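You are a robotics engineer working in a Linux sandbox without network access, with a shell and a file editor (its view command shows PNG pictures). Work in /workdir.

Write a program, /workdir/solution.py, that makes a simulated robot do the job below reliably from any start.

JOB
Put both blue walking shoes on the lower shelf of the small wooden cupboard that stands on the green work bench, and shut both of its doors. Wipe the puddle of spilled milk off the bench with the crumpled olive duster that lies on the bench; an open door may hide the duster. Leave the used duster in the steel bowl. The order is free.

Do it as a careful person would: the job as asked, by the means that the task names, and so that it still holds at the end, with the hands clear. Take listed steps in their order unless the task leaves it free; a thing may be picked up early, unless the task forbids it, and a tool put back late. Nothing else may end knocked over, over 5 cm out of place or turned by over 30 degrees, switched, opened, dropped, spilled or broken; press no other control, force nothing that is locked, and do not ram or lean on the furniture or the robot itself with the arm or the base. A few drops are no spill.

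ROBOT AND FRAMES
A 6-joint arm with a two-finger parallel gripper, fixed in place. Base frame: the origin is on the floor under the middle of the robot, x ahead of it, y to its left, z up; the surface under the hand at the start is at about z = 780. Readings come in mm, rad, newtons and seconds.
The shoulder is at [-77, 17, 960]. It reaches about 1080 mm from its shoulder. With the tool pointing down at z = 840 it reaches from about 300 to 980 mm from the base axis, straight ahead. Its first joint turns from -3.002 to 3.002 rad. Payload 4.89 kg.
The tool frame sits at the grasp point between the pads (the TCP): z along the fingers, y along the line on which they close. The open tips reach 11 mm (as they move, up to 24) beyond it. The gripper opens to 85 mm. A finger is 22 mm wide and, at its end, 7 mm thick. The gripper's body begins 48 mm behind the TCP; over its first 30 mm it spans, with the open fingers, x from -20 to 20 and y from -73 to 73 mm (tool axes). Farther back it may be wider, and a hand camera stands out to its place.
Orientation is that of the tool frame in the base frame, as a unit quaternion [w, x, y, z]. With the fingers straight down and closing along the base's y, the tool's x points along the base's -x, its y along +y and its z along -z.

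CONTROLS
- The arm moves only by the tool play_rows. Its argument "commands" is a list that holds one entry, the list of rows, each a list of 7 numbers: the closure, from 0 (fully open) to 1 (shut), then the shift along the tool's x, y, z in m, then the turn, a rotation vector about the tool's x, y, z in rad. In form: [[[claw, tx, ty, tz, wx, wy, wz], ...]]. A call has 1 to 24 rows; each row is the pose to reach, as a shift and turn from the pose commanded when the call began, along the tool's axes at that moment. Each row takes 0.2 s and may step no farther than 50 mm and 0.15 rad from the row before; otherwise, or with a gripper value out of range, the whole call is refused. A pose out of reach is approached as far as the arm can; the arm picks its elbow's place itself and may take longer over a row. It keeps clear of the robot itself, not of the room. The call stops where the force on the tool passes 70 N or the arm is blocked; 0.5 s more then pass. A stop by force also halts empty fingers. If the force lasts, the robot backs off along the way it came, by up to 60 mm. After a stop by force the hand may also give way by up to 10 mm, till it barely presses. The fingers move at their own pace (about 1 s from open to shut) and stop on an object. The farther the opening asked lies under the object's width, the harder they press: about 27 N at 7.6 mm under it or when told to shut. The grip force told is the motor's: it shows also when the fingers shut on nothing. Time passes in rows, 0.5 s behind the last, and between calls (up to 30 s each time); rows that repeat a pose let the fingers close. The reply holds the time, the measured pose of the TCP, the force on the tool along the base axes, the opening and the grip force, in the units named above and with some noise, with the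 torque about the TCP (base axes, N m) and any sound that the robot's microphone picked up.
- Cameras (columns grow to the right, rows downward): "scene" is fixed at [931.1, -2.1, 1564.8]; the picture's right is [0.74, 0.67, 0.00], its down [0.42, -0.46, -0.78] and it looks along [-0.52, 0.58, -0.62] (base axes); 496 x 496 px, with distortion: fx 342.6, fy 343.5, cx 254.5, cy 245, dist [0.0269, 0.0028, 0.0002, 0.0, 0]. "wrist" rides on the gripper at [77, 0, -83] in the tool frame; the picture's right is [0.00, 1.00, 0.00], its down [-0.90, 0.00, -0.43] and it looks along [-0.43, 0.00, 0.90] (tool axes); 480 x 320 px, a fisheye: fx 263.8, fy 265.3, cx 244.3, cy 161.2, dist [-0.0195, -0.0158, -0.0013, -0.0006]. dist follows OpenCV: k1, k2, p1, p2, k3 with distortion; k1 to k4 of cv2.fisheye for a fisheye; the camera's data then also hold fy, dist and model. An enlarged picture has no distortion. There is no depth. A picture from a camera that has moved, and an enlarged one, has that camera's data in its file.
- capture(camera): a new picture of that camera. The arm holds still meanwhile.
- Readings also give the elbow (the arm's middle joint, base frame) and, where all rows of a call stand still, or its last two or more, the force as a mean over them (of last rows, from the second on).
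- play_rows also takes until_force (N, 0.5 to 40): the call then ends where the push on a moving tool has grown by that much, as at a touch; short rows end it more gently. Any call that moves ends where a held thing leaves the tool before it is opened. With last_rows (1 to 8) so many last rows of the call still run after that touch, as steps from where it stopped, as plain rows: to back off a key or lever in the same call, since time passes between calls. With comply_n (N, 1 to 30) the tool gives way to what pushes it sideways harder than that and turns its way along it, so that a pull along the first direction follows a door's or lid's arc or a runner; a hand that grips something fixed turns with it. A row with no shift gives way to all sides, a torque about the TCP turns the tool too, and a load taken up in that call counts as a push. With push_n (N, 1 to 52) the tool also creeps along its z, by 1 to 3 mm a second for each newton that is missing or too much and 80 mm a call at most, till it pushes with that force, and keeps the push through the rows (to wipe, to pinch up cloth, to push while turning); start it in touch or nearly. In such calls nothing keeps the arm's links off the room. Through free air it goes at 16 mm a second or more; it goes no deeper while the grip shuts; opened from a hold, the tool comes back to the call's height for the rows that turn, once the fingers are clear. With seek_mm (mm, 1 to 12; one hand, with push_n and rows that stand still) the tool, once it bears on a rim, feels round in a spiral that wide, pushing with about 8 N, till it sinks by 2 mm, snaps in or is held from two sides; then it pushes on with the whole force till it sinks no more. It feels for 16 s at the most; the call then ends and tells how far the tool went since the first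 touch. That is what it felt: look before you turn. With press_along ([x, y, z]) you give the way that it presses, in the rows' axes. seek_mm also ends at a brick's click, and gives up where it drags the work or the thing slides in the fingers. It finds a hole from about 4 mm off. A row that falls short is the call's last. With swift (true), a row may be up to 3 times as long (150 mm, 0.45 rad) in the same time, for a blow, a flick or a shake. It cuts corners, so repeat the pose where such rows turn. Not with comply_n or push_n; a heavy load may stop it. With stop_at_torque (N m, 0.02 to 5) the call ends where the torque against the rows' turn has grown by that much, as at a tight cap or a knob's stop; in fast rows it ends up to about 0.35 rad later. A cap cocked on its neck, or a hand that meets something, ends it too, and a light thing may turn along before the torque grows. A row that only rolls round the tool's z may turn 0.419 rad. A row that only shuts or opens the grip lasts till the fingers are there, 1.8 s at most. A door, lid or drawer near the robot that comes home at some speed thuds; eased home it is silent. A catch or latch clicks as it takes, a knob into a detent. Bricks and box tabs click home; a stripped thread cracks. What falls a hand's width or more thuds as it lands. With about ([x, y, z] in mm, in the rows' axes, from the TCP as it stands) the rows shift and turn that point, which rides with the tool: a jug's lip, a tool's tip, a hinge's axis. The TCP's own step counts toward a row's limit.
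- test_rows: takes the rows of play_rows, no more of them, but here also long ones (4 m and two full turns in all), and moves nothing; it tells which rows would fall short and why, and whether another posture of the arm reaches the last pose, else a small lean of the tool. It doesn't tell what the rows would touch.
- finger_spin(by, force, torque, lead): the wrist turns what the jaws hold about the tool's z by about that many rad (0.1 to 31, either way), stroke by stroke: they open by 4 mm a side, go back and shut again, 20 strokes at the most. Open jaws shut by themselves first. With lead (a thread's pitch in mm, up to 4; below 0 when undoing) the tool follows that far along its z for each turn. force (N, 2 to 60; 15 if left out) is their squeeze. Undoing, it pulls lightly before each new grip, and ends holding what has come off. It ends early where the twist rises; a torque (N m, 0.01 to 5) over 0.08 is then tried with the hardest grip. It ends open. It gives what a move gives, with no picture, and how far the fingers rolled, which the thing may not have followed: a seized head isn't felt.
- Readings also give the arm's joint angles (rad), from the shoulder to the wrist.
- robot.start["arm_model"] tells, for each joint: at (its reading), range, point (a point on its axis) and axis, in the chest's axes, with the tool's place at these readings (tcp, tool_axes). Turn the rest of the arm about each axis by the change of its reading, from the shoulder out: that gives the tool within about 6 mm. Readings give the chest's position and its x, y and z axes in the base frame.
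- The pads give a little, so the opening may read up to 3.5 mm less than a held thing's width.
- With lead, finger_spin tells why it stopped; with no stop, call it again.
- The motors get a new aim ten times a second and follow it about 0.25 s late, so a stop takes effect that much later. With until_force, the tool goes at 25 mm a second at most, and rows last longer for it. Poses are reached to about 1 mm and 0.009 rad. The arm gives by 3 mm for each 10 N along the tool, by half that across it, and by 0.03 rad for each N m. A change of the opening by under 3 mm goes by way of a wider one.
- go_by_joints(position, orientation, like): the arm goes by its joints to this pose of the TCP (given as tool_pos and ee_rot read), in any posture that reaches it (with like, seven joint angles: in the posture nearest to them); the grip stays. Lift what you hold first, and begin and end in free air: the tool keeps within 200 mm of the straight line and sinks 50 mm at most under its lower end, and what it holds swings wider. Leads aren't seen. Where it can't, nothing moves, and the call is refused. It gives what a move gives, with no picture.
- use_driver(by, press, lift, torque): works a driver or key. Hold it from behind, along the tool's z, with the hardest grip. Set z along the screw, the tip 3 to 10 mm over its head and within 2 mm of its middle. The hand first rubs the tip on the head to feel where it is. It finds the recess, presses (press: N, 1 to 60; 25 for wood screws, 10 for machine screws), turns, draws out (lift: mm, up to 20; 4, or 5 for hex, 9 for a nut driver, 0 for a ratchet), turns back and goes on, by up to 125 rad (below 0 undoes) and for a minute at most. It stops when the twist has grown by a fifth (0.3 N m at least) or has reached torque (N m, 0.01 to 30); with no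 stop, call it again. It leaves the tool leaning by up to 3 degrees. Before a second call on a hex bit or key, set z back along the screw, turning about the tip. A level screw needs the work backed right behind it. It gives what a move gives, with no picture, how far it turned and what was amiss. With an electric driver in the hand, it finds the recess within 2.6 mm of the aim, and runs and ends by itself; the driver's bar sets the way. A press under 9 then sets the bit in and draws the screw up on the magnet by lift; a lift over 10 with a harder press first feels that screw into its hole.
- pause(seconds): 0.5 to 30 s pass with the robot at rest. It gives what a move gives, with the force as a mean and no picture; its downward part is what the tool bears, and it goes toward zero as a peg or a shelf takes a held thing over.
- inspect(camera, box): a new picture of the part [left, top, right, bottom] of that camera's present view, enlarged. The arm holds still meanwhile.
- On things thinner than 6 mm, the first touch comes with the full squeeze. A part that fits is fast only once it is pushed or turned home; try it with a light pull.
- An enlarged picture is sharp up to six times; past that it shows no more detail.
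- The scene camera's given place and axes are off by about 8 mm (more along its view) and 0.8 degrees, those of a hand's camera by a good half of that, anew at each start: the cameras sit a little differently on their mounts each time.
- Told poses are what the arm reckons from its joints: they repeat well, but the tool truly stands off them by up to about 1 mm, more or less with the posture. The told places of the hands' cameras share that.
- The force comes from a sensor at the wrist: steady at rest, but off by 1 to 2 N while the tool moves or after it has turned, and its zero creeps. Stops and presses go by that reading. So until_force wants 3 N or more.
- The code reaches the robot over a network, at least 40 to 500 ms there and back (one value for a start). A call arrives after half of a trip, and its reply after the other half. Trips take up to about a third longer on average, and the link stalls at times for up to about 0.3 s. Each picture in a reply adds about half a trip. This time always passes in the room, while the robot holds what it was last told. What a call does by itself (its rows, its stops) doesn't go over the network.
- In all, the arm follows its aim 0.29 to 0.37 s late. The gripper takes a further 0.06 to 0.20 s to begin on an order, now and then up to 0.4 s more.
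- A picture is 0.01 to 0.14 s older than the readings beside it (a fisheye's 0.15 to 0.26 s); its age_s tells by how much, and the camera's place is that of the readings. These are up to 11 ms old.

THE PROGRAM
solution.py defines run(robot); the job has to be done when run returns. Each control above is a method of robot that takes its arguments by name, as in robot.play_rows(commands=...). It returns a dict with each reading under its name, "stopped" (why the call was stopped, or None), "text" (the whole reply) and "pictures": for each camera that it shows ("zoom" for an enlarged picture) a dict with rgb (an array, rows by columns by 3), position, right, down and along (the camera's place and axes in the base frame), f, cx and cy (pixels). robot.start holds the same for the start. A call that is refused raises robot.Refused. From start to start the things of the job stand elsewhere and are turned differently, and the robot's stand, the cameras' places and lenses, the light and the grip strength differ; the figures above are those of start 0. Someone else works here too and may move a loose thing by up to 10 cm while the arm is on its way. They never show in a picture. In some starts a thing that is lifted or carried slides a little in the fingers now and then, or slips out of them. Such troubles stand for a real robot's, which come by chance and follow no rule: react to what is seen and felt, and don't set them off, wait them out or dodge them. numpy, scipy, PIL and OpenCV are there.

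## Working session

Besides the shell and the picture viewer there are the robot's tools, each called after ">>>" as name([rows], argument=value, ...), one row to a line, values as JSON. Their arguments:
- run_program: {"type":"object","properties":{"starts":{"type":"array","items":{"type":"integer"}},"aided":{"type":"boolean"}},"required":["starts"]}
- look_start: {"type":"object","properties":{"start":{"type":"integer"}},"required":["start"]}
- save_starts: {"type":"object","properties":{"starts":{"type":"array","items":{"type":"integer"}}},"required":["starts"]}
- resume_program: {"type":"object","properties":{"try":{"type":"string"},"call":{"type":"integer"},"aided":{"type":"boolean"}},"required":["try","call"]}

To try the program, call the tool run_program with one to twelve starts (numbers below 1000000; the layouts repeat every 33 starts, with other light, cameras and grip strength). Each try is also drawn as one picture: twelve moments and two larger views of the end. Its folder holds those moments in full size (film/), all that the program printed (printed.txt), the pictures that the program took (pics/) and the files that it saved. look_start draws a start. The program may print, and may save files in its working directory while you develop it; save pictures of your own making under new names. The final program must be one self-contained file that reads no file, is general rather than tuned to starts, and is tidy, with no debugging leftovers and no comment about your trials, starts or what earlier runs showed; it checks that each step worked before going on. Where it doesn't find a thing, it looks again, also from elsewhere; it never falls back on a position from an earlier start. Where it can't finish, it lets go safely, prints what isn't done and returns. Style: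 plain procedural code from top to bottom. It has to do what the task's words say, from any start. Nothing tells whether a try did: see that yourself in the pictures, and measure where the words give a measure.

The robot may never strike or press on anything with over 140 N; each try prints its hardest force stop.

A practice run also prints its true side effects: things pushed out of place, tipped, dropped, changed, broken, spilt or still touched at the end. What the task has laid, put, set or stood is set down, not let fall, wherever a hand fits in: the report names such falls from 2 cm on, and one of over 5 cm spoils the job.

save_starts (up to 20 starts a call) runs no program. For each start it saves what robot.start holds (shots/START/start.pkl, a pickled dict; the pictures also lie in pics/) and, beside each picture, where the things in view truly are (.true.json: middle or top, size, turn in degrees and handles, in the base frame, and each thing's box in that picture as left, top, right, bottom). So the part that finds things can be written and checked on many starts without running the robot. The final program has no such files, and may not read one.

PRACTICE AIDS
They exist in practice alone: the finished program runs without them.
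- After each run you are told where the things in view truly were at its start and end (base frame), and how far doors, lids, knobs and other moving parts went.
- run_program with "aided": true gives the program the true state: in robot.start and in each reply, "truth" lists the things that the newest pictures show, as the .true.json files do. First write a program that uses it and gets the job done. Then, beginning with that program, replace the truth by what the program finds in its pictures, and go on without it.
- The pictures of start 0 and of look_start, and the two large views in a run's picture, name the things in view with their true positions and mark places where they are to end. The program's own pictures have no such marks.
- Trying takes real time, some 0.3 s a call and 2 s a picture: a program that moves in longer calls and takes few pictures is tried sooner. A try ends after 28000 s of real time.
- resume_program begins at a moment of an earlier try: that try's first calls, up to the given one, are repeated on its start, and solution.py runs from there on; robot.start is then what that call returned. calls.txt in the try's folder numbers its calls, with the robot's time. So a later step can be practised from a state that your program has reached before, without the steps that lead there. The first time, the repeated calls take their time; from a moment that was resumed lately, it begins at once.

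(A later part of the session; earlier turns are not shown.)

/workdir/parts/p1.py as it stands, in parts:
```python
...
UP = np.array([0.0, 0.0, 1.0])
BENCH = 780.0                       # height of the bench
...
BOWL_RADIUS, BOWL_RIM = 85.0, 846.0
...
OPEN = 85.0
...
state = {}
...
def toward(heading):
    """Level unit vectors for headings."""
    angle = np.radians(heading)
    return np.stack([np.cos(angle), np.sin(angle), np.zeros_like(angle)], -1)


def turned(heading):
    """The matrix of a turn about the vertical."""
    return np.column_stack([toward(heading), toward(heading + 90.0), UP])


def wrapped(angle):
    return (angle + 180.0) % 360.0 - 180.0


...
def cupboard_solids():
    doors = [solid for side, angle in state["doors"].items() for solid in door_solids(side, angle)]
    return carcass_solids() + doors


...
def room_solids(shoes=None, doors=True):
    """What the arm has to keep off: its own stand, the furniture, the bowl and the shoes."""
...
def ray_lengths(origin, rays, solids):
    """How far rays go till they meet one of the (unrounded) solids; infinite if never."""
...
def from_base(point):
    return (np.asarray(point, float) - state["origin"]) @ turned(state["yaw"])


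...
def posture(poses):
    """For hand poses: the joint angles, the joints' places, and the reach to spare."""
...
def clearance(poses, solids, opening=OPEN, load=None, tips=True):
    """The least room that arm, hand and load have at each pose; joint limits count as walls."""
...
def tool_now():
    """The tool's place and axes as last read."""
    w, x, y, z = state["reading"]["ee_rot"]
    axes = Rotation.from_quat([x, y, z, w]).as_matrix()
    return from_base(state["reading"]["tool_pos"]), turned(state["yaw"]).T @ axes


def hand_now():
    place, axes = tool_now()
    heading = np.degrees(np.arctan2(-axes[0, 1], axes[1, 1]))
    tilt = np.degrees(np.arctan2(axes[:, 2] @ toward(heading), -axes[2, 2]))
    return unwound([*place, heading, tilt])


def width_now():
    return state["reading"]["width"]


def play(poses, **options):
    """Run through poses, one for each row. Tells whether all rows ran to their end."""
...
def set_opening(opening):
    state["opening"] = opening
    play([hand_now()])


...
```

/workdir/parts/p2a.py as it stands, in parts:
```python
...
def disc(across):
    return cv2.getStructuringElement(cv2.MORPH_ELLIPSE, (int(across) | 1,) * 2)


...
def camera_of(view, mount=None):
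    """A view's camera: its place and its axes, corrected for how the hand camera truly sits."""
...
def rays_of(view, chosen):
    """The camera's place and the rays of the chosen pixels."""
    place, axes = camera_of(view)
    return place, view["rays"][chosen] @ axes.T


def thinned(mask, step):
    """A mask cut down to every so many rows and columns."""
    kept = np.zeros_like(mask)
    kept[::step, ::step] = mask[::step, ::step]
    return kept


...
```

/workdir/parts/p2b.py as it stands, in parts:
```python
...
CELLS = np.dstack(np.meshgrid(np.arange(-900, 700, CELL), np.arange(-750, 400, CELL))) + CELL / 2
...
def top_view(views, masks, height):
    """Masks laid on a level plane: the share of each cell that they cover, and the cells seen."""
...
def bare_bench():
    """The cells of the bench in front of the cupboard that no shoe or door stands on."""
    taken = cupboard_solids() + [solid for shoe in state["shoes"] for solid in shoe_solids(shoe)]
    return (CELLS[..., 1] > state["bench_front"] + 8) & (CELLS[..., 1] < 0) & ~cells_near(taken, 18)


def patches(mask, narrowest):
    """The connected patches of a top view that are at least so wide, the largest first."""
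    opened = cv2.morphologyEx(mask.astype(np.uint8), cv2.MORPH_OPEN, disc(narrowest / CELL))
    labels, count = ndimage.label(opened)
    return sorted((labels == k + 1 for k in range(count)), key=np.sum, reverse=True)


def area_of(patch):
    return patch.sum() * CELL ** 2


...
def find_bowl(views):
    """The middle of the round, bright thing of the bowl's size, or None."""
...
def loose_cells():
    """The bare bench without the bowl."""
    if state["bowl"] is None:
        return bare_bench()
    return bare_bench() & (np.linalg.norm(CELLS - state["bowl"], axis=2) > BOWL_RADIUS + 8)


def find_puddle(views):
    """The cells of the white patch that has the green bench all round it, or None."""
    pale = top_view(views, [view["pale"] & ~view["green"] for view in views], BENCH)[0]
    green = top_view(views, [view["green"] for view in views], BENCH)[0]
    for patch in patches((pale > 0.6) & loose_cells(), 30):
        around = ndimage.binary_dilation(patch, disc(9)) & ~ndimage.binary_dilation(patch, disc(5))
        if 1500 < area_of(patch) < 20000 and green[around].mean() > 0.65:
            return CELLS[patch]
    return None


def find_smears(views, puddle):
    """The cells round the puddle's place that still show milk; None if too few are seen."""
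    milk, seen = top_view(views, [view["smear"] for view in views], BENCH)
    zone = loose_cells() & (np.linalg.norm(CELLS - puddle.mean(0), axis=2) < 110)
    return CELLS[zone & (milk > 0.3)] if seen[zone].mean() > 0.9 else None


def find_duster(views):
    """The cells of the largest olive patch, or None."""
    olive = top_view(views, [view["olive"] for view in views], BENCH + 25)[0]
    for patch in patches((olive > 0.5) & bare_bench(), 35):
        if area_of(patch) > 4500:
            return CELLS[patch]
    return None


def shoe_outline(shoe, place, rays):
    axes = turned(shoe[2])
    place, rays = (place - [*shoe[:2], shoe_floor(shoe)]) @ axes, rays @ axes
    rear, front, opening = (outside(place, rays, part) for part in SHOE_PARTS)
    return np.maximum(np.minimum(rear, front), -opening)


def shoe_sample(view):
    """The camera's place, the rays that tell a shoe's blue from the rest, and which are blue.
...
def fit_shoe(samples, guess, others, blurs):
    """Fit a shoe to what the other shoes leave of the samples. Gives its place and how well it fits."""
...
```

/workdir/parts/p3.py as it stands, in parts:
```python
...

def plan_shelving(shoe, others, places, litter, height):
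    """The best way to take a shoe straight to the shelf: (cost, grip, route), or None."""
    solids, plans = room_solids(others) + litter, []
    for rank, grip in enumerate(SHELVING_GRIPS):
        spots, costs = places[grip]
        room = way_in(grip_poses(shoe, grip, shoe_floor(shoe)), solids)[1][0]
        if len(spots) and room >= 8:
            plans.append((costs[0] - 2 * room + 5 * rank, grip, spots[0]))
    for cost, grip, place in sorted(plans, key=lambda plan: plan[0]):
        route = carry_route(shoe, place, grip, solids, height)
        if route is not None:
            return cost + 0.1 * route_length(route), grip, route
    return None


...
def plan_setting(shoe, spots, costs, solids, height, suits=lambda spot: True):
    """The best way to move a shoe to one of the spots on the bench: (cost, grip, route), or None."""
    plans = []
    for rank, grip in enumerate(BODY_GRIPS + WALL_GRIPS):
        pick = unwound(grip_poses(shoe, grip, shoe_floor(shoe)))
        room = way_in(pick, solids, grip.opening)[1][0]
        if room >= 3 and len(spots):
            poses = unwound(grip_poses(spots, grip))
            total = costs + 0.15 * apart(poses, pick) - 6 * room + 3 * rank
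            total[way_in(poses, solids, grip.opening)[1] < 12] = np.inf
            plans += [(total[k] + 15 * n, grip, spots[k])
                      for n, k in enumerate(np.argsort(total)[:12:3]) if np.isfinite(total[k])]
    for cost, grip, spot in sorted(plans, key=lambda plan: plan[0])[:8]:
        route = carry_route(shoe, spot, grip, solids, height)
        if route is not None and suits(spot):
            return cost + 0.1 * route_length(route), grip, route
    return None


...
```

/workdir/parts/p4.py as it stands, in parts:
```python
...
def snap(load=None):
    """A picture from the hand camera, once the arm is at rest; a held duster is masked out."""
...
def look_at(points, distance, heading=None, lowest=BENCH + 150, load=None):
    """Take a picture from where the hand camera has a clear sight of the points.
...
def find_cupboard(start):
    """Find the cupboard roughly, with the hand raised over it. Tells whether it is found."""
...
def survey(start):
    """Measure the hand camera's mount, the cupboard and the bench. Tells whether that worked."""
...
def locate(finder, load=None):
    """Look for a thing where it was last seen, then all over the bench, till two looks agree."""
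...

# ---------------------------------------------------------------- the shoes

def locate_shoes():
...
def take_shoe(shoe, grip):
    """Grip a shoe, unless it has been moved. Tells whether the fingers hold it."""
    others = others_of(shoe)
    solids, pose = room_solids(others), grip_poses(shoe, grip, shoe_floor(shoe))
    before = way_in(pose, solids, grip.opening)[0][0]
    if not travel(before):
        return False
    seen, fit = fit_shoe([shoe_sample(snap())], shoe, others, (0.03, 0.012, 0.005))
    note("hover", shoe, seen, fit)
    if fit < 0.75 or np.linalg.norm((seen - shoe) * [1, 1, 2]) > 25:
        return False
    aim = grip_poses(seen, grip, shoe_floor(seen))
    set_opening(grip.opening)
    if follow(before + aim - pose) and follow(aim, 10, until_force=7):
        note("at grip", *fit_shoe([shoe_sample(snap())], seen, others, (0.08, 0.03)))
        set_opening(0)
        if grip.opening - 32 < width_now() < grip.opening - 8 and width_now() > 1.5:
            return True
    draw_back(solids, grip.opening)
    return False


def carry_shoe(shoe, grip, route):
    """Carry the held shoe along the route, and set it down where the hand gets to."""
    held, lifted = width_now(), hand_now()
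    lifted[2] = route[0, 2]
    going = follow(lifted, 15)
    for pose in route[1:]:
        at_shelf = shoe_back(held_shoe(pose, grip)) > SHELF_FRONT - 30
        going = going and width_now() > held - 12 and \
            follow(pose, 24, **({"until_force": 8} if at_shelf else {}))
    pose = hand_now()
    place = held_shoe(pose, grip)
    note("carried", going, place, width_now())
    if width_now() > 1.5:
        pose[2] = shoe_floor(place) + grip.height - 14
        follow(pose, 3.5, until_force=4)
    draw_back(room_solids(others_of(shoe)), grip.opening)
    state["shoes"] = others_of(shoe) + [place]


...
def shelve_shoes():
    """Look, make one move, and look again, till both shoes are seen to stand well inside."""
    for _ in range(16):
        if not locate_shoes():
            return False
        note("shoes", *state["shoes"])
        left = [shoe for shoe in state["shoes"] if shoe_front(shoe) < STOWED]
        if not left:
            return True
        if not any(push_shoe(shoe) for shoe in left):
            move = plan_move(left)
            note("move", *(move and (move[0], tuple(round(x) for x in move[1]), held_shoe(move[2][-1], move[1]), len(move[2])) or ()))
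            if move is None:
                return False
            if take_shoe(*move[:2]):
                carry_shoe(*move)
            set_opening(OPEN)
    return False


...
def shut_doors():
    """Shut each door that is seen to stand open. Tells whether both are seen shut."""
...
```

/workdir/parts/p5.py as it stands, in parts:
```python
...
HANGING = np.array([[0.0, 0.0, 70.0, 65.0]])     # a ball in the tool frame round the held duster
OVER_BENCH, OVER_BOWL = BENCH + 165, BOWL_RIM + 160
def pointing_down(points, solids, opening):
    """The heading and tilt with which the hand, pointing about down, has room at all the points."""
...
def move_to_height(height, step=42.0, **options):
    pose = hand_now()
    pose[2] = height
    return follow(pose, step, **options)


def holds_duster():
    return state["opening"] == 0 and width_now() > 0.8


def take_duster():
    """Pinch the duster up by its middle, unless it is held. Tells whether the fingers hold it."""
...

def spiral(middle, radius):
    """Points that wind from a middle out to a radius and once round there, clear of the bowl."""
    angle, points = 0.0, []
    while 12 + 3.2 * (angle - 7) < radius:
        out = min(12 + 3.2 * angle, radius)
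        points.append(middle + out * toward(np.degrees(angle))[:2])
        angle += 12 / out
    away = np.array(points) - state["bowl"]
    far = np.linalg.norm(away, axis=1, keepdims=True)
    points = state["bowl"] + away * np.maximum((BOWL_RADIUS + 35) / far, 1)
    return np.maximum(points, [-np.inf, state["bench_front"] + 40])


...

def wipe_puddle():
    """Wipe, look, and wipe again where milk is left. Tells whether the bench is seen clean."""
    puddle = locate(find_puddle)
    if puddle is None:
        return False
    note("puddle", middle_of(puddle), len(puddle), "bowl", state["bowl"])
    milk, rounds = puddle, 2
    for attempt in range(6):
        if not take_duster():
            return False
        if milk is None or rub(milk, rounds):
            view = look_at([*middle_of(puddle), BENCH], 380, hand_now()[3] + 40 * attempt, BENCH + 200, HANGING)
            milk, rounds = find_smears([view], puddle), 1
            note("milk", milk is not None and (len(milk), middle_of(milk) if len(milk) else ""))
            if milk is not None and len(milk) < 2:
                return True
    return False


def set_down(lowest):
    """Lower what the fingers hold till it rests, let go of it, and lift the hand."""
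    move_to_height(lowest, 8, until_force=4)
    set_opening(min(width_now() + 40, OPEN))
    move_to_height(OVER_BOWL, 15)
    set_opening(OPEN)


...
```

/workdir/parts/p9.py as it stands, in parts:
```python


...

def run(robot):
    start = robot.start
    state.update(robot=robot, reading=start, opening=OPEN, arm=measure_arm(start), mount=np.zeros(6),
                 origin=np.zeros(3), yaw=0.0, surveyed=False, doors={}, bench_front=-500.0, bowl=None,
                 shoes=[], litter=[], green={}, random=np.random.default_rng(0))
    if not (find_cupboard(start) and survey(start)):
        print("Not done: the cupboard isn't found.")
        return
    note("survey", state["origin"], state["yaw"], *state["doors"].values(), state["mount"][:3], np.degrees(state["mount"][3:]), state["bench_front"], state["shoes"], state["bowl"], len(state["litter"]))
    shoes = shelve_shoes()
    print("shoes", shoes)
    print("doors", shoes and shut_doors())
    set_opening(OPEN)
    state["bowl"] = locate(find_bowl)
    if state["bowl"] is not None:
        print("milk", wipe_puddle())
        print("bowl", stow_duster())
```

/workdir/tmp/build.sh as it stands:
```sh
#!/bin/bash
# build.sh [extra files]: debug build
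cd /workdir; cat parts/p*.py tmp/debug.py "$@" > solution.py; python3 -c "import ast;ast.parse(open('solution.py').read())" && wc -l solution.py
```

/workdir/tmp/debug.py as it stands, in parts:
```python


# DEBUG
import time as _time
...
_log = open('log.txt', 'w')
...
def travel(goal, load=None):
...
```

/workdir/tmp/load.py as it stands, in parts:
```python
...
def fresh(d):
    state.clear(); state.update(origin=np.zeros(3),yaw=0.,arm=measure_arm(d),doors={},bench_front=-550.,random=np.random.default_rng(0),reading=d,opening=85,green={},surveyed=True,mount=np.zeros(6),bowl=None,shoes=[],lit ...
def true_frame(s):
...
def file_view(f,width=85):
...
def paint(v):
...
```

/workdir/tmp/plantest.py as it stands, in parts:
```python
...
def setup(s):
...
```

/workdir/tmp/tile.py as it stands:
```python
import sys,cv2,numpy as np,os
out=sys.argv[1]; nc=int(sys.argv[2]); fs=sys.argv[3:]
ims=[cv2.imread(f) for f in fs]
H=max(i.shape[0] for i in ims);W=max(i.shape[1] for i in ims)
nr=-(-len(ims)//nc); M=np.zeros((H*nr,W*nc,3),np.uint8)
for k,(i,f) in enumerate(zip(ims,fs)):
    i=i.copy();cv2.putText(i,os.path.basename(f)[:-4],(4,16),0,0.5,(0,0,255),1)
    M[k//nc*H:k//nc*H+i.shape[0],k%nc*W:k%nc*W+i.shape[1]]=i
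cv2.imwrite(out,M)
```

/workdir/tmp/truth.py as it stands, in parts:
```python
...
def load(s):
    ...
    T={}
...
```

View /workdir/tmp/a.png

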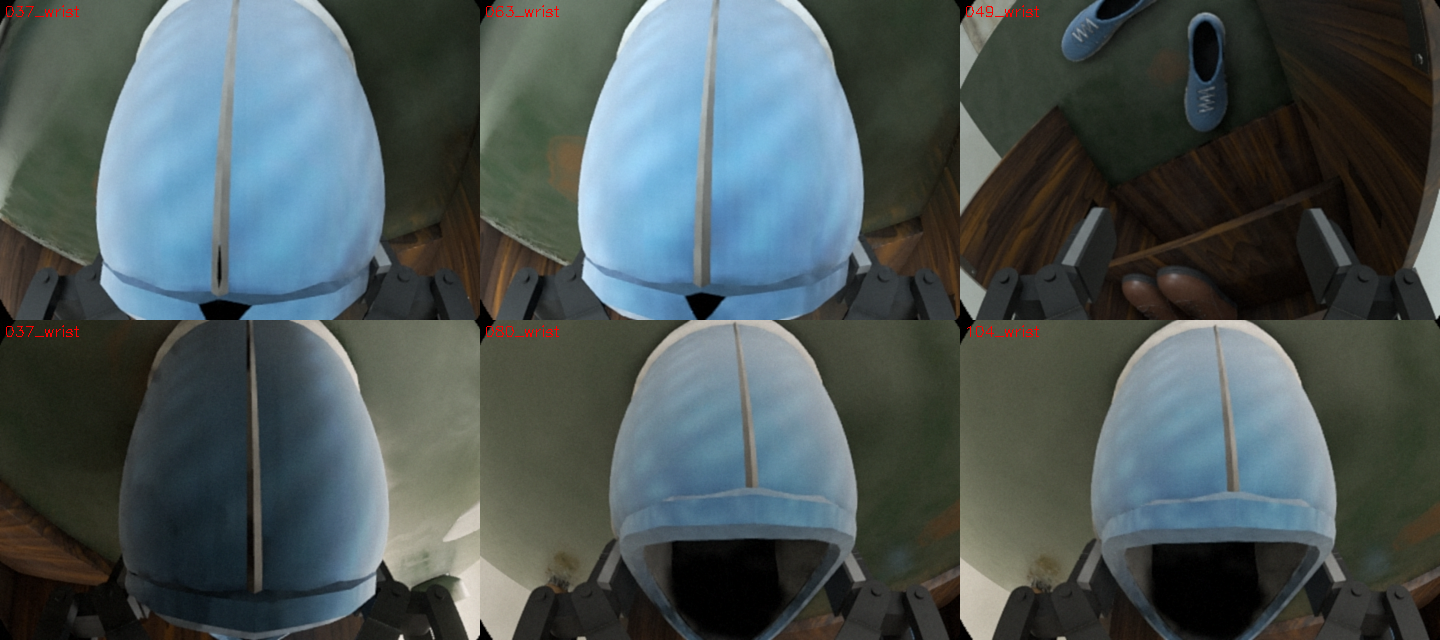

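```bash
cd /workdir && cat > tmp/t6.py <<'EOF'
exec(open('/workdir/tmp/plantest.py').read().split("if __name__")[0])
np.set_printoptions(precision=2)
d=setup(15); print(from_base(state['arm']['foot']), d['arm_model']['range'])
for p in ([-225,-382,807,45,-10],[-208,-390,807,45,-10],[-190,-398,807,45,-10],[-237,-434,807,45,-10]):
    a,at,sp=posture(np.array([p],float)); print(p,a[0],{k:v[0].round() for k,v in at.items()})
print([k for k in d if k.startswith('joints')],[d[k] for k in d if k.startswith('joints')])
np.set_printoptions(precision=0)
for s in range(33):
    d=setup(s); state['shoes']=[]; state['doors']={-1:0.,1:0.}
    out=[]
    def note(*a): out.append(f'{a[1]} {a[2]:.0f}')
    mid=np.array([-239,-382.]); pts=spiral(mid,62)
    pointing_down([[-412,-163,970],[-412,-163,795]],room_solids()+[[-555,-152,94,70,0,40,780,860]],OPEN)
    w=pointing_down([[*pts[0],OVER_BENCH]]+[[*p,806] for p in pts[::4]],room_solids(),0)
    fold=posture(np.array([[*p,806,*w] for p in pts]))[0][:,2].max()
    b=state['bowl']; pointing_down([[*b,OVER_BOWL],[*b,810]],[x for x in room_solids() if x[7]!=BOWL_RIM],45)
    print(s,from_base(state['arm']['foot'])[:2],b,'|'.join(out),round(fold,2))
EOF
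python3 tmp/t6.py
```

```text
[-180.1 -664.   960.1] [[-2.96706, 2.96706], [-1.65806, 1.95477], [0.0, 0.0], [0.03491, 2.86234], [-1.15192, 4.76475], [-2.96706, 2.96706], [-3.05433, 3.05433]]
[-225, -382, 807, 45, -10] [-0.4  -0.1   2.63  2.37  1.5   0.38] {'shoulder': array([-304., -612.,  960.]), 'upper_end': array([-320., -650., 1383.]), 'elbow': array([-196., -702., 1383.]), 'forearm_end': array([-110., -495., 1061.]), 'knuckle': array([-233., -443., 1061.]), 'wrist': array([-195., -352., 1045.])}
[-208, -390, 807, 45, -10] [-0.46 -0.12  2.65  2.36  1.52  0.32] {'shoulder': array([-300., -604.,  960.]), 'upper_end': array([-323., -651., 1382.]), 'elbow': array([-204., -711., 1382.]), 'forearm_end': array([-102., -508., 1062.]), 'knuckle': array([-222., -449., 1062.]), 'wrist': array([-178., -360., 1045.])}
[-190, -398, 807, 45, -10] [-0.54 -0.15  2.67  2.35  1.53  0.25] {'shoulder': array([-295., -596.,  960.]), 'upper_end': array([-328., -650., 1380.]), 'elbow': array([-212., -718., 1380.]), 'forearm_end': array([ -95., -521., 1062.]), 'knuckle': array([-211., -453., 1062.]), 'wrist': array([-160., -368., 1045.])}
[-237, -434, 807, 45, -10] [-0.43 -0.28  2.75  2.3   1.51  0.35] {'shoulder': array([-302., -608.,  960.]), 'upper_end': array([-352., -715., 1368.]), 'elbow': array([-230., -772., 1368.]), 'forearm_end': array([-127., -550., 1062.]), 'knuckle': array([-249., -494., 1062.]), 'wrist': array([-207., -404., 1045.])}
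[] []
0 [-470. -974.] [-504. -452.] [45.  0.] 25|[0. 0.] 28|[0. 0.] 34 1.93
1 [-587. -832.] [-535. -395.] [45.  0.] 25|[45.  0.] 28|[45.  0.] 34 2.13
2 [-221. -882.] [-563. -459.] [135.   0.] 30|[135.   0.] 28|[135.   0.] 34 2.32
3 [ -80. -864.] [-504. -471.] [90.  0.] 28|[90.  0.] 28|[90.  0.] 34 2.29
4 [-588. -832.] [-539. -439.] [45.  0.] 25|[45.  0.] 28|[45.  0.] 34 2.12
5 [-130. -814.] [-572. -427.] [90.  0.] 28|[90.  0.] 28|[90.  0.] 34 2.46
6 [-230. -814.] [-589. -443.] [90.  0.] 28|[90.  0.] 28|[90.  0.] 34 2.5
7 [ -37. -882.] [-562. -402.] [45.  0.] 25|[45.  0.] 28|[45.  0.] 34 2.21
8 [ -38. -882.] [-450. -395.] [45.  0.] 25|[45.  0.] 28|[45.  0.] 34 2.21
9 [ -80. -864.] [-464. -434.] [90.  0.] 28|[90.  0.] 28|[90.  0.] 34 2.29
10 [ -37. -882.] [-503. -429.] [45.  0.] 25|[45.  0.] 28|[45.  0.] 34 2.21
11 [  13. -832.] [-462. -383.] [45.  0.] 25|[45.  0.] 28|[45.  0.] 34 2.27
12 [-587. -831.] [-625. -444.] [45.  0.] 25|[45.  0.] 28|[45.  0.] 24 2.13
13 [-221. -882.] [-585. -447.] [135.   0.] 30|[135.   0.] 28|[135.   0.] 34 2.32
14 [-130. -864.] [-627. -376.] [90.  0.] 28|[90.  0.] 28|[90.  0.] 34 2.33
15 [-180. -664.] [-507. -401.] [90.  0.] 28|[ 90. -20.] 27|[90.  0.] 34 2.63
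16 [  20. -764.] [-424. -397.] [90.  0.] 28|[0. 0.] 19|[90.  0.] 34 2.42
17 [ -38. -882.] [-526. -417.] [45.  0.] 25|[45.  0.] 28|[45.  0.] 34 2.21
18 [ -22. -781.] [-532. -441.] [135.   0.] 30|[135.   0.] 28|[135.   0.] 34 2.44
19 [ -38. -882.] [-495. -396.] [45.  0.] 25|[45.  0.] 28|[45.  0.] 34 2.21
20 [-221. -882.] [-392. -445.] [135.   0.] 30|[195.   0.] 13|[135.   0.] 34 2.32
21 [-138. -781.] [-600. -419.] [45.  0.] 25|[45.  0.] 28|[45.  0.] 34 2.55
22 [  13. -832.] [-472. -435.] [45.  0.] 25|[45.  0.] 28|[45.  0.] 34 2.27
23 [-221. -882.] [-496. -386.] [135.   0.] 30|[135.   0.] 28|[135.   0.] 34 2.32
24 [ -30. -914.] [-405. -427.] [90.  0.] 28|[15.  0.] 15|[90.  0.] 34 2.12
25 [ -80. -864.] [-463. -425.] [90.  0.] 28|[90.  0.] 28|[90.  0.] 34 2.29
26 [ -80. -864.] [-601. -458.] [90.  0.] 28|[90.  0.] 28|[90.  0.] 34 2.3
27 [-138. -781.] [-523. -409.] [45.  0.] 25|[45.  0.] 28|[45.  0.] 34 2.55
28 [-223. -882.] [-449. -409.] [135.   0.] 30|[150.   0.] 26|[135.   0.] 34 2.32
29 [ -30. -914.] [-446. -412.] [90.  0.] 28|[45.  0.] 28|[90.  0.] 34 2.12
30 [  20. -664.] [-550. -440.] [90.  0.] 28|[90.  0.] 28|[90.  0.] 34 2.63
31 [-587. -831.] [-437. -382.] [45.  0.] 25|[15.  0.] 28|[45.  0.] 34 2.13
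32 [ -80. -864.] [-573. -479.] [90.  0.] 28|[90.  0.] 28|[90.  0.] 34 2.3
```

```bash
cd /workdir && cat > tmp/t6.py <<'EOF'
exec(open('/workdir/tmp/plantest.py').read().split("if __name__")[0])
np.set_printoptions(precision=0)
for s in (15,30,16,20,24,21,27):
    d=setup(s); state['shoes']=[]; state['doors']={-1:0.,1:0.}
    mid=np.array([-239,-382.]); pts=spiral(mid,62)
    hs=np.arange(0,360,30)
    print(s,np.array([clearance(np.array([[*p,806,h,0] for p in pts]),room_solids(),0,tips=False).min() for h in hs]))
    if s==15:
        P=np.array([[*p,806,90,0] for p in pts]); c=clearance(P,room_solids(),0,tips=False); k=c.argmin(); print(P[k],c[k]); a,at,_=posture(P[[k]]); print(a.round(2).tolist(),{k:v[0] for k,v in at.items()})
        for sol in room_solids(): print(np.array(sol),clearance(P[k],[sol],0,tips=False))
EOF
python3 tmp/t6.py 2>&1 | cut -c1-330 | head -14; python3 tmp/t6.py | tail -6
```

```text
15 [-28. -28. -28. -28. -28. -28. -28. -28. -28. -28. -28. -28.]
[-225. -443.  806.   90.    0.] -28.262983088094416
[[-0.43, -0.4, 2.86, 2.46, 1.57, -0.43]] {'shoulder': array([-302., -608.,  960.]), 'upper_end': array([-372., -759., 1351.]), 'elbow': array([-250., -815., 1351.]), 'forearm_end': array([-146., -589., 1048.]), 'knuckle': array([-267., -533., 1048.]), 'wrist': array([-225., -443., 1048.])}
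[   0.  -50.    0. 1500.  500.    0.    0.  780.] [-28.]
[-136. -714.   90.  145.  180.    0.    0.  797.] [-28.]
[-180. -664.   90.    0.    0.   66.  797. 1030.] [-28.]
[ -22. -816.   90.    0.    0.   30.  797. 1500.] [-28.]
[ -20. -774.  105.   45.  125.    0. 1480. 1580.] [-28.]
[-271.  200.    0.    9.  190.    0.  780. 1240.] [-28.]
[ 271.  200.    0.    9.  190.    0.  780. 1240.] [-28.]
[   0.  382.    0.  280.    8.    0.  780. 1240.] [-28.]
[   0.  214.    0.  280.  176.    0. 1012. 1240.] [-28.]
[   0.  190.    0.  280.  200.    0. 1222. 1240.] [-28.]
[-136.   -0.   -0.  134.    9.    0.  784. 1220.] [-28.]
30 [ 28.  28.  28.  28.  28.  28.  28.  28.  28.  24. -17.  28.]
16 [19. 13.  4.  2.  3.  9. 17. 13.  4.  2. -0.  9.]
20 [ 6. 11.  3.  2.  2.  2.  6. 11.  3.  2.  2.  2.]
24 [ 10.  11.   3.   2.   2.   3.  10.  11.   3. -13.   2.   3.]
21 [ 28.  28.  28.  28.  28.  28.  28.  28.  28. -17.  28.  28.]
27 [ 28.  28.  28.  28.  28.  28.  28.  28.  28. -17.  28.  28.]
```

```bash
cd /workdir && B=runs/012_start15/pics; F=$(ls $B/*wrist.png | tail -14 | head -9); python3 tmp/tile.py tmp/a.png 3 $F; echo $F | tr ' ' '\n' | xargs -n1 basename | tr '\n' ' '; tail -75 runs/012_start15/calls.txt | head -40 | tr '\n' ';'
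```

```text
220_wrist.png 224_wrist.png 229_wrist.png 274_wrist.png 284_wrist.png 287_wrist.png 290_wrist.png 293_wrist.png 298_wrist.png 203 397.9 s play_rows;204 399.9 s play_rows;205 401.1 s play_rows;206 402.9 s play_rows;207 404.7 s play_rows;208 408.2 s play_rows;209 410.1 s play_rows;210 411.4 s play_rows;211 413.1 s play_rows;212 414.9 s play_rows;213 420.5 s play_rows;214 423.2 s play_rows;215 425.1 s play_rows;216 426.6 s play_rows;217 428.5 s play_rows;218 430.3 s play_rows;219 435.9 s play_rows;220 438.9 s play_rows;221 440.9 s play_rows;222 442.3 s play_rows;223 444.2 s play_rows;224 446.0 s play_rows;225 449.4 s play_rows;226 451.3 s play_rows;227 452.5 s play_rows;228 454.3 s play_rows;229 456.1 s play_rows;230 459.7 s play_rows;231 461.6 s play_rows;232 463.6 s play_rows;233 464.8 s pause;234 464.9 s capture;235 467.9 s play_rows;236 471.0 s play_rows;237 474.8 s play_rows;238 476.5 s play_rows;239 480.0 s play_rows;240 481.6 s play_rows;241 483.4 s play_rows;242 484.5 s pause;
```

View /workdir/tmp/a.png

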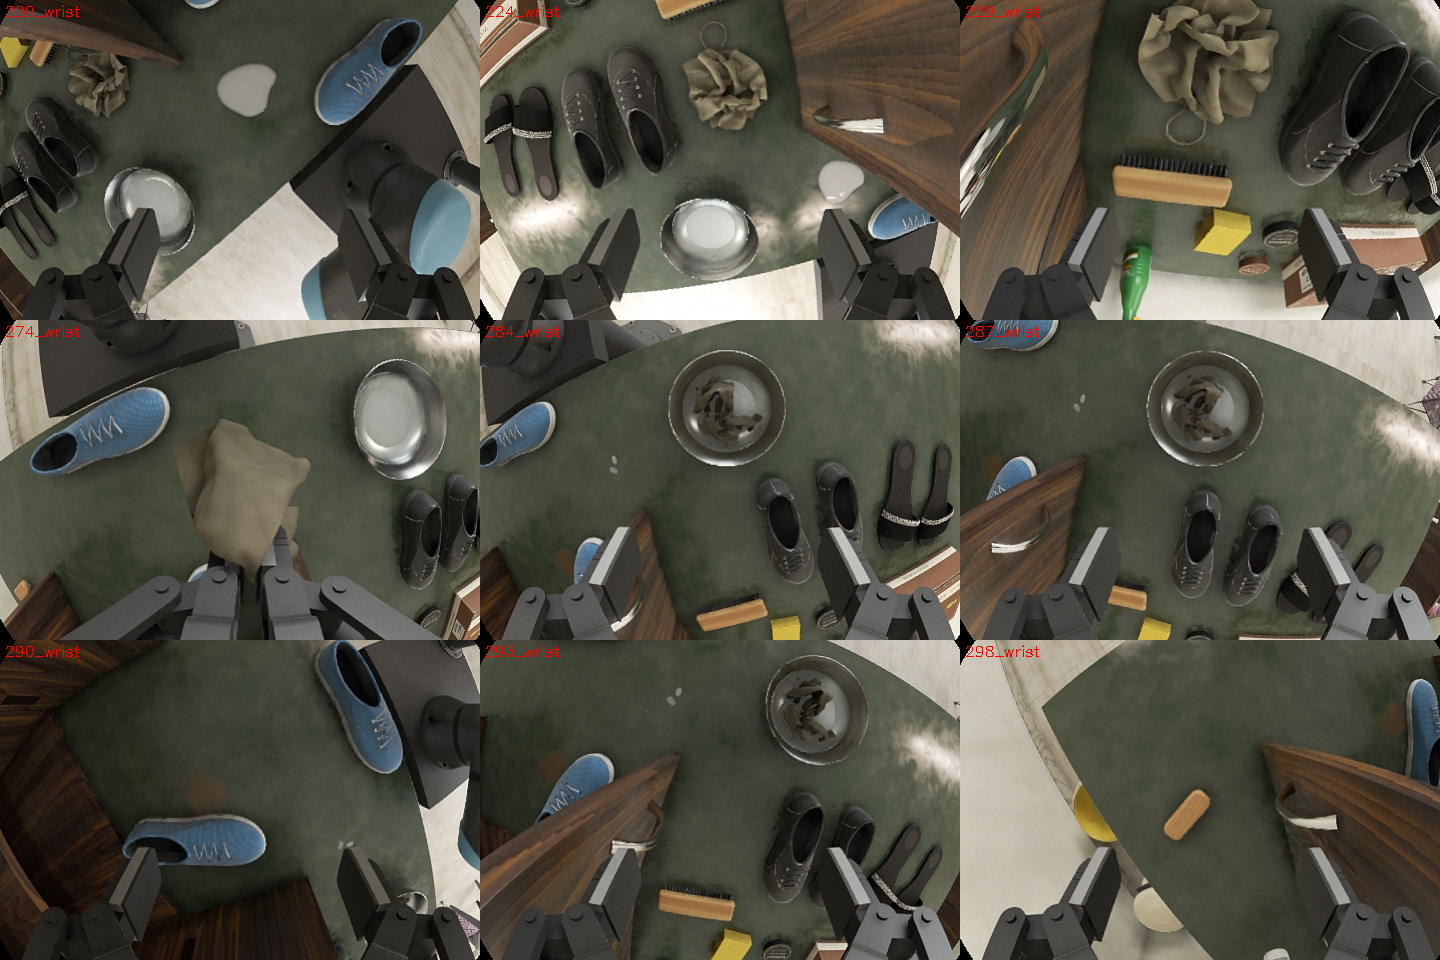

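```bash
cd /workdir && cat >> tmp/load.py <<'EOF'
import re
def as_run(r):
    s=int(r.split('start')[1]); d=true_frame(s)[0]; fresh(d)
    line=[l for l in open(f'/workdir/runs/{r}/log.txt') if 'survey' in l][0].split('survey')[1].replace('np.float64','').replace('{-1:','').replace(' 1:','')
    n=[float(x) for x in re.findall(r'-?\d+\.?\d*',line)]
    state.update(origin=np.array(n[:3]),yaw=n[3],doors={-1:n[4],1:n[5]},mount=np.r_[n[6:9],np.radians(n[9:12])],bench_front=n[12])
    file_view(f'/workdir/runs/{r}/pics/000_wrist.png')
    state['true']=[(t['name'],np.r_[from_base(t['centre'])[:2],wrapped(t.get('yaw',0)-n[3])]) for t in true_frame(s)[1] if 'centre' in t]
EOF
cat > tmp/t7.py <<'EOF'
exec(open('/workdir/tmp/load.py').read())
r='012_start15'; as_run(r); state['doors'][-1]=98; ims=[]
for n in (224,274,284,287,293,290):
    v=file_view(f'/workdir/runs/{r}/pics/{n}_wrist.png')
    state['bowl']=np.array([-507.5,-402.5])
    c=find_duster([v]); m=find_smears([v],np.array([[-240,-382.]]))
    ol=top_view([v],[v['olive']],BENCH+25)[0]; R=np.linalg.norm(CELLS-state['bowl'],axis=2)
    print(n,'bowl',find_bowl([v]),'duster',c is not None and (len(c),c.mean(0)),'milk',m is not None and (len(m),m.mean(0) if len(m) else ''),'olive in',ol[R<60].mean().round(2),ol[(R>60)&(R<90)].mean().round(2),ol[(R>95)&(R<140)].mean().round(2))
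    im=paint(v); im[v['smear']&~v['pale']]=(0,255,255); ims.append(im)
cv2.imwrite('/workdir/tmp/a.png',np.vstack([np.hstack(ims[i:i+3]) for i in range(0,len(ims),3)])[...,::-1])
im=cv2.imread(f'/workdir/runs/{r}/pics/284_wrist.png'); cv2.imwrite('/workdir/tmp/b.png',cv2.resize(im[10:170,110:330],None,fx=3,fy=3))
EOF
python3 tmp/t7.py
```

```text
224 bowl [-507.5 -402.5] duster (546, array([-413.2, -163.3])) milk False olive in 0.0 0.0 0.0
274 bowl [-507.5 -402.5] duster (1182, array([-246.8, -344.1])) milk (6, array([-290. , -302.5])) olive in 0.0 0.0 0.0
284 bowl [-502.5 -402.5] duster False milk (17, array([-276. , -362.2])) olive in 0.43 0.55 0.01
287 bowl [-502.5 -402.5] duster False milk (14, array([-276.1, -361.4])) olive in 0.44 0.55 0.01
293 bowl [-507.5 -402.5] duster False milk (19, array([-276.7, -363. ])) olive in 0.45 0.38 0.02
290 bowl None duster (194, array([ -53.1, -186.8])) milk False olive in 0.0 0.0 0.0
```

View /workdir/tmp/a.png

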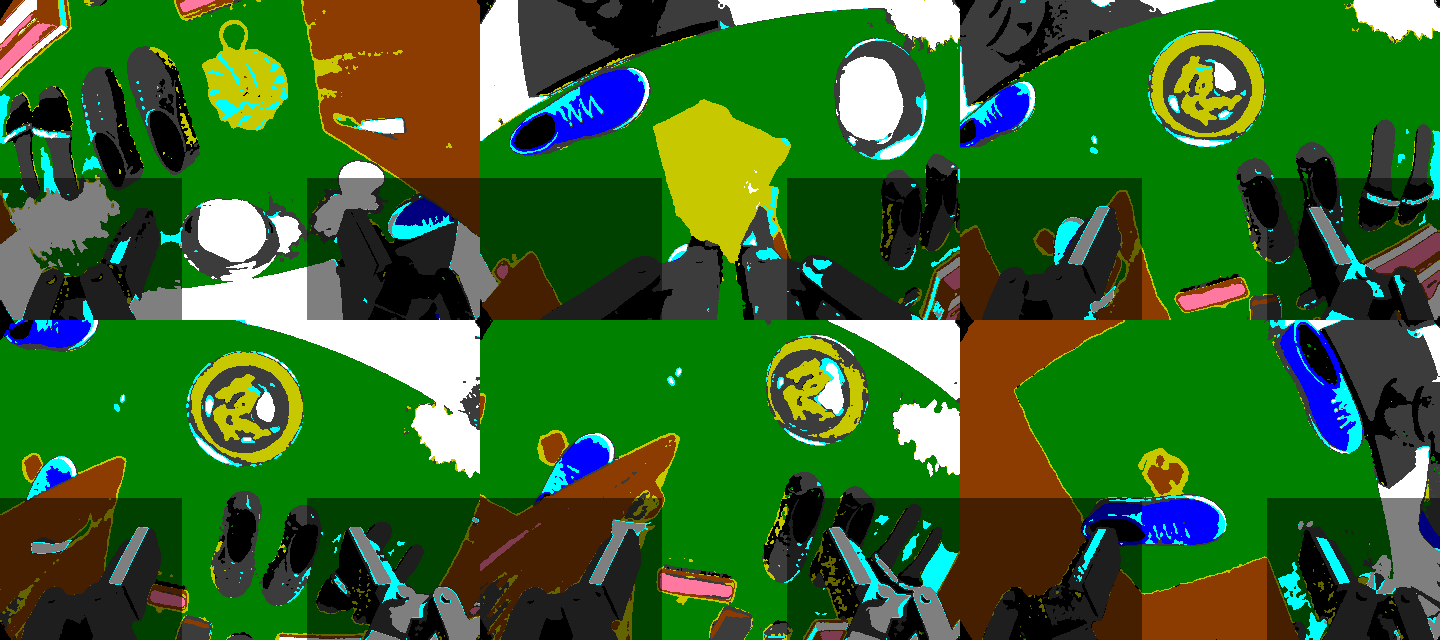

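```bash
cd /workdir && cat > tmp/t8.py <<'EOF'
exec(open('/workdir/tmp/load.py').read())
def variant(view,mode):
    over = max(camera_of(view)[0][2] - BENCH - 40, 100)
    plain = view["blue"] | view["green"] | view["wood"] | view["olive"] | view["dark"]
    trim = (cv2.dilate(view["blue"].astype(np.uint8), disc(11000 / over)) > 0) & ~plain
    if mode==1: trim|=view['dark']&~view['blue']&~view['green']
    if mode==2: trim=~(view['blue']|view['green']&~view['dark']|view['wood']&~view['dark'])
    chosen = thinned(view["free"] & ~trim, 2 if over > 300 else 3)
    place, rays = rays_of(view, chosen)
    return place, rays, view["blue"][chosen], ray_lengths(place, rays, cupboard_solids()).clip(0, 5000)
cases=[]
for r in sorted(glob.glob('/workdir/runs/01[12]_*')):
    r=r.split('/')[-1]; as_run(r); fs=sorted(glob.glob(f'/workdir/runs/{r}/pics/*wrist.png'))
    k=[i for i,f in enumerate(fs) if json.load(open(f[:-3]+'json'))['position'][2]<1080][0]
    v=file_view(fs[k]); c,ax=camera_of(v); aim=c+ax[:,2]*150
    t=min([p for n,p in state['true'] if n=='walking shoe'],key=lambda p:np.linalg.norm(p[:2]-aim[:2]))
    cases.append((r,fs[k],t))
as_run('012_start15'); t=np.r_[from_base([597,-61,0])[:2],150+90.15]
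cases+=[('012_start15',f'/workdir/runs/012_start15/pics/{n}_wrist.png',t) for n in ('044','057')]
for r,f,t in cases:
    as_run(r); v=file_view(f); out=[]
    for mode in range(3):
        s,fit=fit_shoe([variant(v,mode)],t+[4,-4,2],[],(0.03,0.012,0.005)); e=(np.r_[(s-t)[:2],0]@turned(t[2]))
        out.append(f'{e[0]:5.1f} {e[1]:5.1f} {s[2]-t[2]:5.1f} f{fit:.2f}')
    print(r[2:].ljust(10),f[-13:-10],' | '.join(out))
EOF
python3 tmp/t8.py
```

```text
1_start0   052   3.9   1.7  -0.5 f0.94 |   6.4   1.6  -0.4 f0.99 |   5.8   1.7  -0.4 f0.99
1_start10  030   1.6   1.9  -0.3 f0.92 |  -0.1   1.8  -0.3 f0.96 |  -0.2   2.2  -0.1 f0.96
1_start12  030   2.5   2.3  -0.2 f0.89 |   3.9   2.1  -0.7 f0.94 |   4.5   2.9  -0.4 f0.96
1_start15  028   0.9  -0.8   0.5 f0.91 |   0.6  -0.6   0.7 f0.97 |   0.9  -0.8   0.5 f0.97
2_start0   025   3.5   3.3  -0.5 f0.92 |   5.6   3.4  -0.6 f0.99 |   5.5   3.1  -0.7 f1.00
2_start12  030   2.2   2.6  -0.5 f0.91 |   4.2   2.5  -1.0 f0.96 |   4.0   2.8  -0.7 f0.97
2_start15  024   0.9  -0.2  -0.2 f0.92 |  -1.0  -0.1  -0.3 f0.97 |  -1.7  -0.0  -0.3 f0.97
2_start20  026   2.6  -0.7   0.3 f0.91 |   5.2   0.5   1.2 f0.97 |   4.7  -1.0   0.0 f0.99
2_start27  028  -1.3   3.6  -0.1 f0.95 |  -2.6   3.3   0.2 f0.97 |  -2.2   4.4   0.4 f0.97
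2_start30  030   5.2   1.3  -0.7 f0.91 |   9.7   0.9  -0.5 f0.99 |   6.7   0.2  -0.8 f1.00
2_start15  044  -0.1   1.3  -0.2 f0.72 |   0.8   0.9  -0.2 f0.98 |   1.4   1.1   0.2 f1.00
2_start15  057   3.7  -0.2  -2.7 f0.47 |   9.4   0.5  -0.4 f0.99 |   5.9   0.6  -0.4 f0.99
```

```bash
cd /workdir && cat > tmp/ed.py <<'EOF'
def sub(f,a,b):
    f='/workdir/parts/'+f; s=open(f).read(); assert s.count(a)==1,(f,a,s.count(a)); open(f,'w').write(s.replace(a,b))
def between(f,a,b,new):
    f='/workdir/parts/'+f; s=open(f).read(); i=s.index(a); j=s.index(b,i) if b else len(s); open(f,'w').write(s[:i]+new+s[j:])
EOF
python3 - <<'EOF'
exec(open('/workdir/tmp/ed.py').read())
between('p2b.py','def find_puddle','def find_smears','''def patch_on_bench(views, masks, height, least, most):
    """The cells of the largest patch of such an area that has the green bench round it, or None."""
    green, seen = top_view(views, [view["green"] for view in views], height)
    for patch in patches((top_view(views, masks, height)[0] > 0.55) & loose_cells(), 30):
        around = ndimage.binary_dilation(patch, disc(9)) & ~ndimage.binary_dilation(patch, disc(5))
        if least < area_of(patch) < most and green[around].sum() > 0.6 * seen[around].sum():
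            return CELLS[patch]
    return None


def find_puddle(views):
    return patch_on_bench(views, [view["pale"] & ~view["green"] for view in views], BENCH, 1500, 16000)


def find_duster(views):
    return patch_on_bench(views, [view["olive"] & ~view["wood"] for view in views], BENCH + 25, 5000, 60000)


''')
between('p2b.py','''def find_duster(views):
    """The cells of the largest olive''','def shoe_outline','')

sub('p3.py','def plan_shelving(','''def has_failed(shoe, grip):
    """Whether this grip has twice failed on the shoe where it stands."""
    return sum(tried == grip and np.linalg.norm((place - shoe)[:2]) < 20
               for place, tried in state["failed"]) >= 2


def plan_shelving(''')
sub('p3.py','if len(spots) and room >= 8:','if len(spots) and room >= 8 and not has_failed(shoe, grip):')
sub('p3.py','if room >= 3 and len(spots):','if room >= 3 and len(spots) and not has_failed(shoe, grip):')
sub('p4.py','''        note("at grip", *fit_shoe([shoe_sample(snap())], seen, others, (0.08, 0.03)))
''','')
sub('p4.py','if fit < 0.75 or np.linalg.norm((seen - shoe) * [1, 1, 2]) > 25:','if fit < 0.35 or np.linalg.norm(wrapped(seen - shoe) * [1, 1, 2]) > 25:')
sub('p4.py','wrapped(seen - shoe) *','(seen - shoe) *')
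sub('p4.py','''                carry_shoe(*move)
''','''                carry_shoe(*move)
            else:
                state["failed"].append(move[:2])
''')
sub('p4.py','''    note("carried", going, place, width_now())''','''    note("carried", going, place, held, width_now())''')
sub('p9.py','shoes=[], litter=[],','shoes=[], litter=[], failed=[],')

between('p5.py','def spiral(','def wipe_puddle','''def spiral(middle, radius, rounds):
    """Points that wind from a middle out to a radius and back, so many times, clear of the bowl."""
    turns = (radius - 12) / 20 + 0.8
    done, points = 0.0, []
    while done < 2 * turns * rounds:
        out = min(12 + 20 * (turns - abs(done % (2 * turns) - turns)), radius)
        points.append(middle + out * toward(360 * done)[:2])
        done += 12 / (2 * np.pi * out)
    away = np.array(points) - state["bowl"]
    far = np.linalg.norm(away, axis=1, keepdims=True)
    points = state["bowl"] + away * np.maximum((BOWL_RADIUS + 35) / far, 1)
    return np.maximum(points, [-np.inf, state["bench_front"] + 40])


def rub(cells, rounds):
    """Press the duster on the bench and rub it over the cells. Tells whether that went well."""
    middle = (cells.min(0) + cells.max(0)) / 2
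    points = spiral(middle, np.clip(np.linalg.norm(cells - middle, axis=1).max() + 8, 30, 80), rounds)
    places = [[*points[0], OVER_BENCH]] + [[*point, BENCH + 26] for point in points[::3]]
    way = pointing_down(places, room_solids(), 0)
    if not (travel([*places[0], *way], HANGING) and holds_duster()):
        return False
    move_to_height(BENCH + 45, 30)
    move_to_height(BENCH + 15, 6, until_force=4)
    height, down = hand_now()[2], -UP @ tool_now()[1]
    note("rub", middle, height, len(points))
    done = height < BENCH + 42 and holds_duster() and \\
        play([[*point, height, *way] for point in points], push_n=4, press_along=down.tolist())
    move_to_height(OVER_BENCH, 30)
    return done and holds_duster()


''')
between('p5.py','def set_down(',None,'''def let_go():
    """Open the fingers a little, and lift the hand off what they held."""
    set_opening(min(width_now() + 40, OPEN))
    move_to_height(OVER_BOWL, 15)
    set_opening(OPEN)


def lies_in_bowl():
    """Look whether the duster lies in the bowl, with no part of it hanging out."""
    for _ in range(3):
        views = [look_at([*state["bowl"], BENCH + 20], 430, lowest=BENCH + 230)]
        bowl = find_bowl(views)
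        if bowl is not None:
            olive = top_view(views, [views[0]["olive"] & ~views[0]["wood"]], BOWL_RIM - 20)[0]
            far = np.linalg.norm(CELLS - bowl, axis=2)
            hanging = (olive > 0.5) & (abs(far - BOWL_RADIUS - 30) < 20) & bare_bench()
            note("in bowl", bowl, olive[far < 55].mean(), area_of(hanging))
            if olive[far < 55].mean() > 0.12 and area_of(hanging) < 1000:
                return True
    return False


def stow_duster():
    """Lay the duster on the bowl's bottom. Tells whether it is seen to lie there."""
    for _ in range(5):
        if not take_duster():
            return False
        bowl = locate(find_bowl, HANGING)
        note("bowl", bowl)
        if bowl is None:
            return False
        state["bowl"] = bowl
        beside = [solid for solid in room_solids() if solid[7] != BOWL_RIM]
        way = pointing_down([[*bowl, OVER_BOWL], [*bowl, BENCH + 30]], beside, 45)
        if not (travel([*bowl, OVER_BOWL, *way], HANGING) and holds_duster()):
            continue
        move_to_height(BOWL_RIM + 45, 12)
        move_to_height(BENCH + 36, 8, until_force=4)
        if hand_now()[2] > BENCH + 50:
            move_to_height(OVER_BOWL, 20)
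            continue
        let_go()
        if lies_in_bowl():
            return True
    return False
''')
EOF
sed -i 's/shoes=\[\],litter=\[\])/shoes=[],litter=[],failed=[])/' tmp/load.py
cat > tmp/t9.py <<'EOF'
exec(open('/workdir/tmp/load.py').read())
for r in sorted(glob.glob('/workdir/runs/01[12]_*')):
    r=r.split('/')[-1]; as_run(r); fs=sorted(glob.glob(f'/workdir/runs/{r}/pics/*wrist.png'))[:5]
    V=[file_view(f) for f in fs]; state['shoes']=[p for n,p in state['true'] if n=='walking shoe']; state['bowl']=find_bowl(V)
    f=lambda c: None if c is None else (c.mean(0).round(),len(c)*25)
    print(r,state['bowl'],[p[:2] for n,p in state['true'] if 'bowl' in n][0],f(find_puddle(V)),f(find_duster(V)),[f(find_duster([v])) for v in V])
EOF
python3 tmp/t9.py | sed 's/array//g'
```

```text
011_start0 [-502.5 -447.5] [-503.9 -451. ] (([-240., -381.]), 5425) (([-414., -173.]), 12950) [(([-422., -172.]), 13575), (([-420., -180.]), 9950), (([-420., -179.]), 9775), (([-412., -196.]), 7925), None]
011_start10 [-502.5 -427.5] [-503.7 -430.4] (([-240., -383.]), 5600) (([-415., -169.]), 12050) [None, None, (([-415., -169.]), 11975), None, None]
011_start12 [-617.5 -442.5] [-619.  -444.5] (([-235., -381.]), 5350) (([-406., -169.]), 13975) [(([-406., -177.]), 14225), (([-413., -177.]), 11000), (([-408., -166.]), 13675), (([-406., -197.]), 8400), None]
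011_start15 [-502.5 -402.5] [-506.4 -400.4] (([-242., -381.]), 5975) (([-411., -165.]), 13675) [None, None, (([-411., -164.]), 13625), None, None]
012_start0 [-502.5 -447.5] [-503.8 -451.6] (([-240., -382.]), 5450) (([-414., -172.]), 12975) [(([-421., -172.]), 13450), (([-421., -181.]), 9850), (([-419., -180.]), 10125), (([-413., -196.]), 7900), None]
012_start12 [-617.5 -442.5] [-619.2 -445.3] (([-236., -382.]), 5375) (([-407., -170.]), 14000) [(([-406., -177.]), 14125), (([-415., -177.]), 11125), (([-408., -167.]), 13625), (([-408., -195.]), 8450), None]
012_start15 [-502.5 -402.5] [-505.6 -402.2] (([-242., -381.]), 6075) (([-412., -164.]), 13850) [None, None, (([-412., -164.]), 13875), None, None]
012_start20 [-392.5 -442.5] [-390.9 -444.2] (([-241., -381.]), 6025) (([-413., -172.]), 12150) [(([-417., -179.]), 10625), None, (([-414., -170.]), 12200), None, None]
012_start27 [-522.5 -407.5] [-524.4 -407.3] (([-239., -383.]), 5675) (([-410., -167.]), 13675) [(([-410., -169.]), 13600), None, (([-409., -164.]), 13950), None, None]
012_start30 [-547.5 -437.5] [-549.6 -440.8] (([-240., -384.]), 5775) (([-412., -165.]), 14050) [None, None, (([-412., -165.]), 14025), None, None]
```

```bash
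cd /workdir && python3 - <<'EOF'
exec(open('/workdir/tmp/ed.py').read())
sub('p5.py','''    away = np.array(points) - state["bowl"]
    far = np.linalg.norm(away, axis=1, keepdims=True)
    points = state["bowl"] + away * np.maximum((BOWL_RADIUS + 35) / far, 1)
''','''    if state["bowl"] is not None:
        away = np.array(points) - state["bowl"]
        far = np.linalg.norm(away, axis=1, keepdims=True)
        points = state["bowl"] + away * np.maximum((BOWL_RADIUS + 35) / far, 1)
''')
sub('p5.py','''    puddle = locate(find_puddle)
''','''    set_opening(OPEN)
    locate_bowl()
    puddle = locate(find_puddle)
''')
sub('p5.py','''        if not take_duster():
            return False
        bowl = locate(find_bowl, HANGING)
        note("bowl", bowl)
        if bowl is None:
            return False
        state["bowl"] = bowl
''','''        if not (take_duster() and locate_bowl(HANGING)):
            return False
        bowl = state["bowl"]
        note("bowl", bowl)
''')
sub('p4.py','''# ---------------------------------------------------------------- the shoes
''','''def locate_bowl(load=None):
    """Look for the bowl and note its place. Tells whether it is found."""
    bowl = locate(find_bowl, load)
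    state["bowl"] = state["bowl"] if bowl is None else bowl
    return bowl is not None


# ---------------------------------------------------------------- the shoes
''')
between('p9.py','    if not (find_cupboard',None,'''    shelved = shut = wiped = stowed = False
    try:
        if find_cupboard(start) and survey(start):
            note("survey", state["origin"], state["yaw"], *state["doors"].values(), state["mount"][:3], np.degrees(state["mount"][3:]), state["bench_front"], state["shoes"], state["bowl"], len(state["litter"]))
            if state["bowl"] is None:
                locate_bowl()
            shelved = shelve_shoes()
            shut = shelved and shut_doors()
            wiped = wipe_puddle()
            stowed = stow_duster()
    except robot.Refused as refusal:
        print("The robot refused a call:", refusal)
    if holds_something():
        move_to_height(BENCH + 26, 8, until_force=4)
        let_go()
    for done, step in ((shelved, "putting both shoes on the lower shelf"), (shut, "shutting both doors"),
                       (wiped, "wiping up the milk"), (stowed, "leaving the duster in the bowl")):
        if not done:
            print("Not done:", step)
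''')
s=open('/workdir/parts/p5.py').read().replace('holds_duster','holds_something'); open('/workdir/parts/p5.py','w').write(s)
EOF
bash tmp/build.sh
```

```text
1519 solution.py
```

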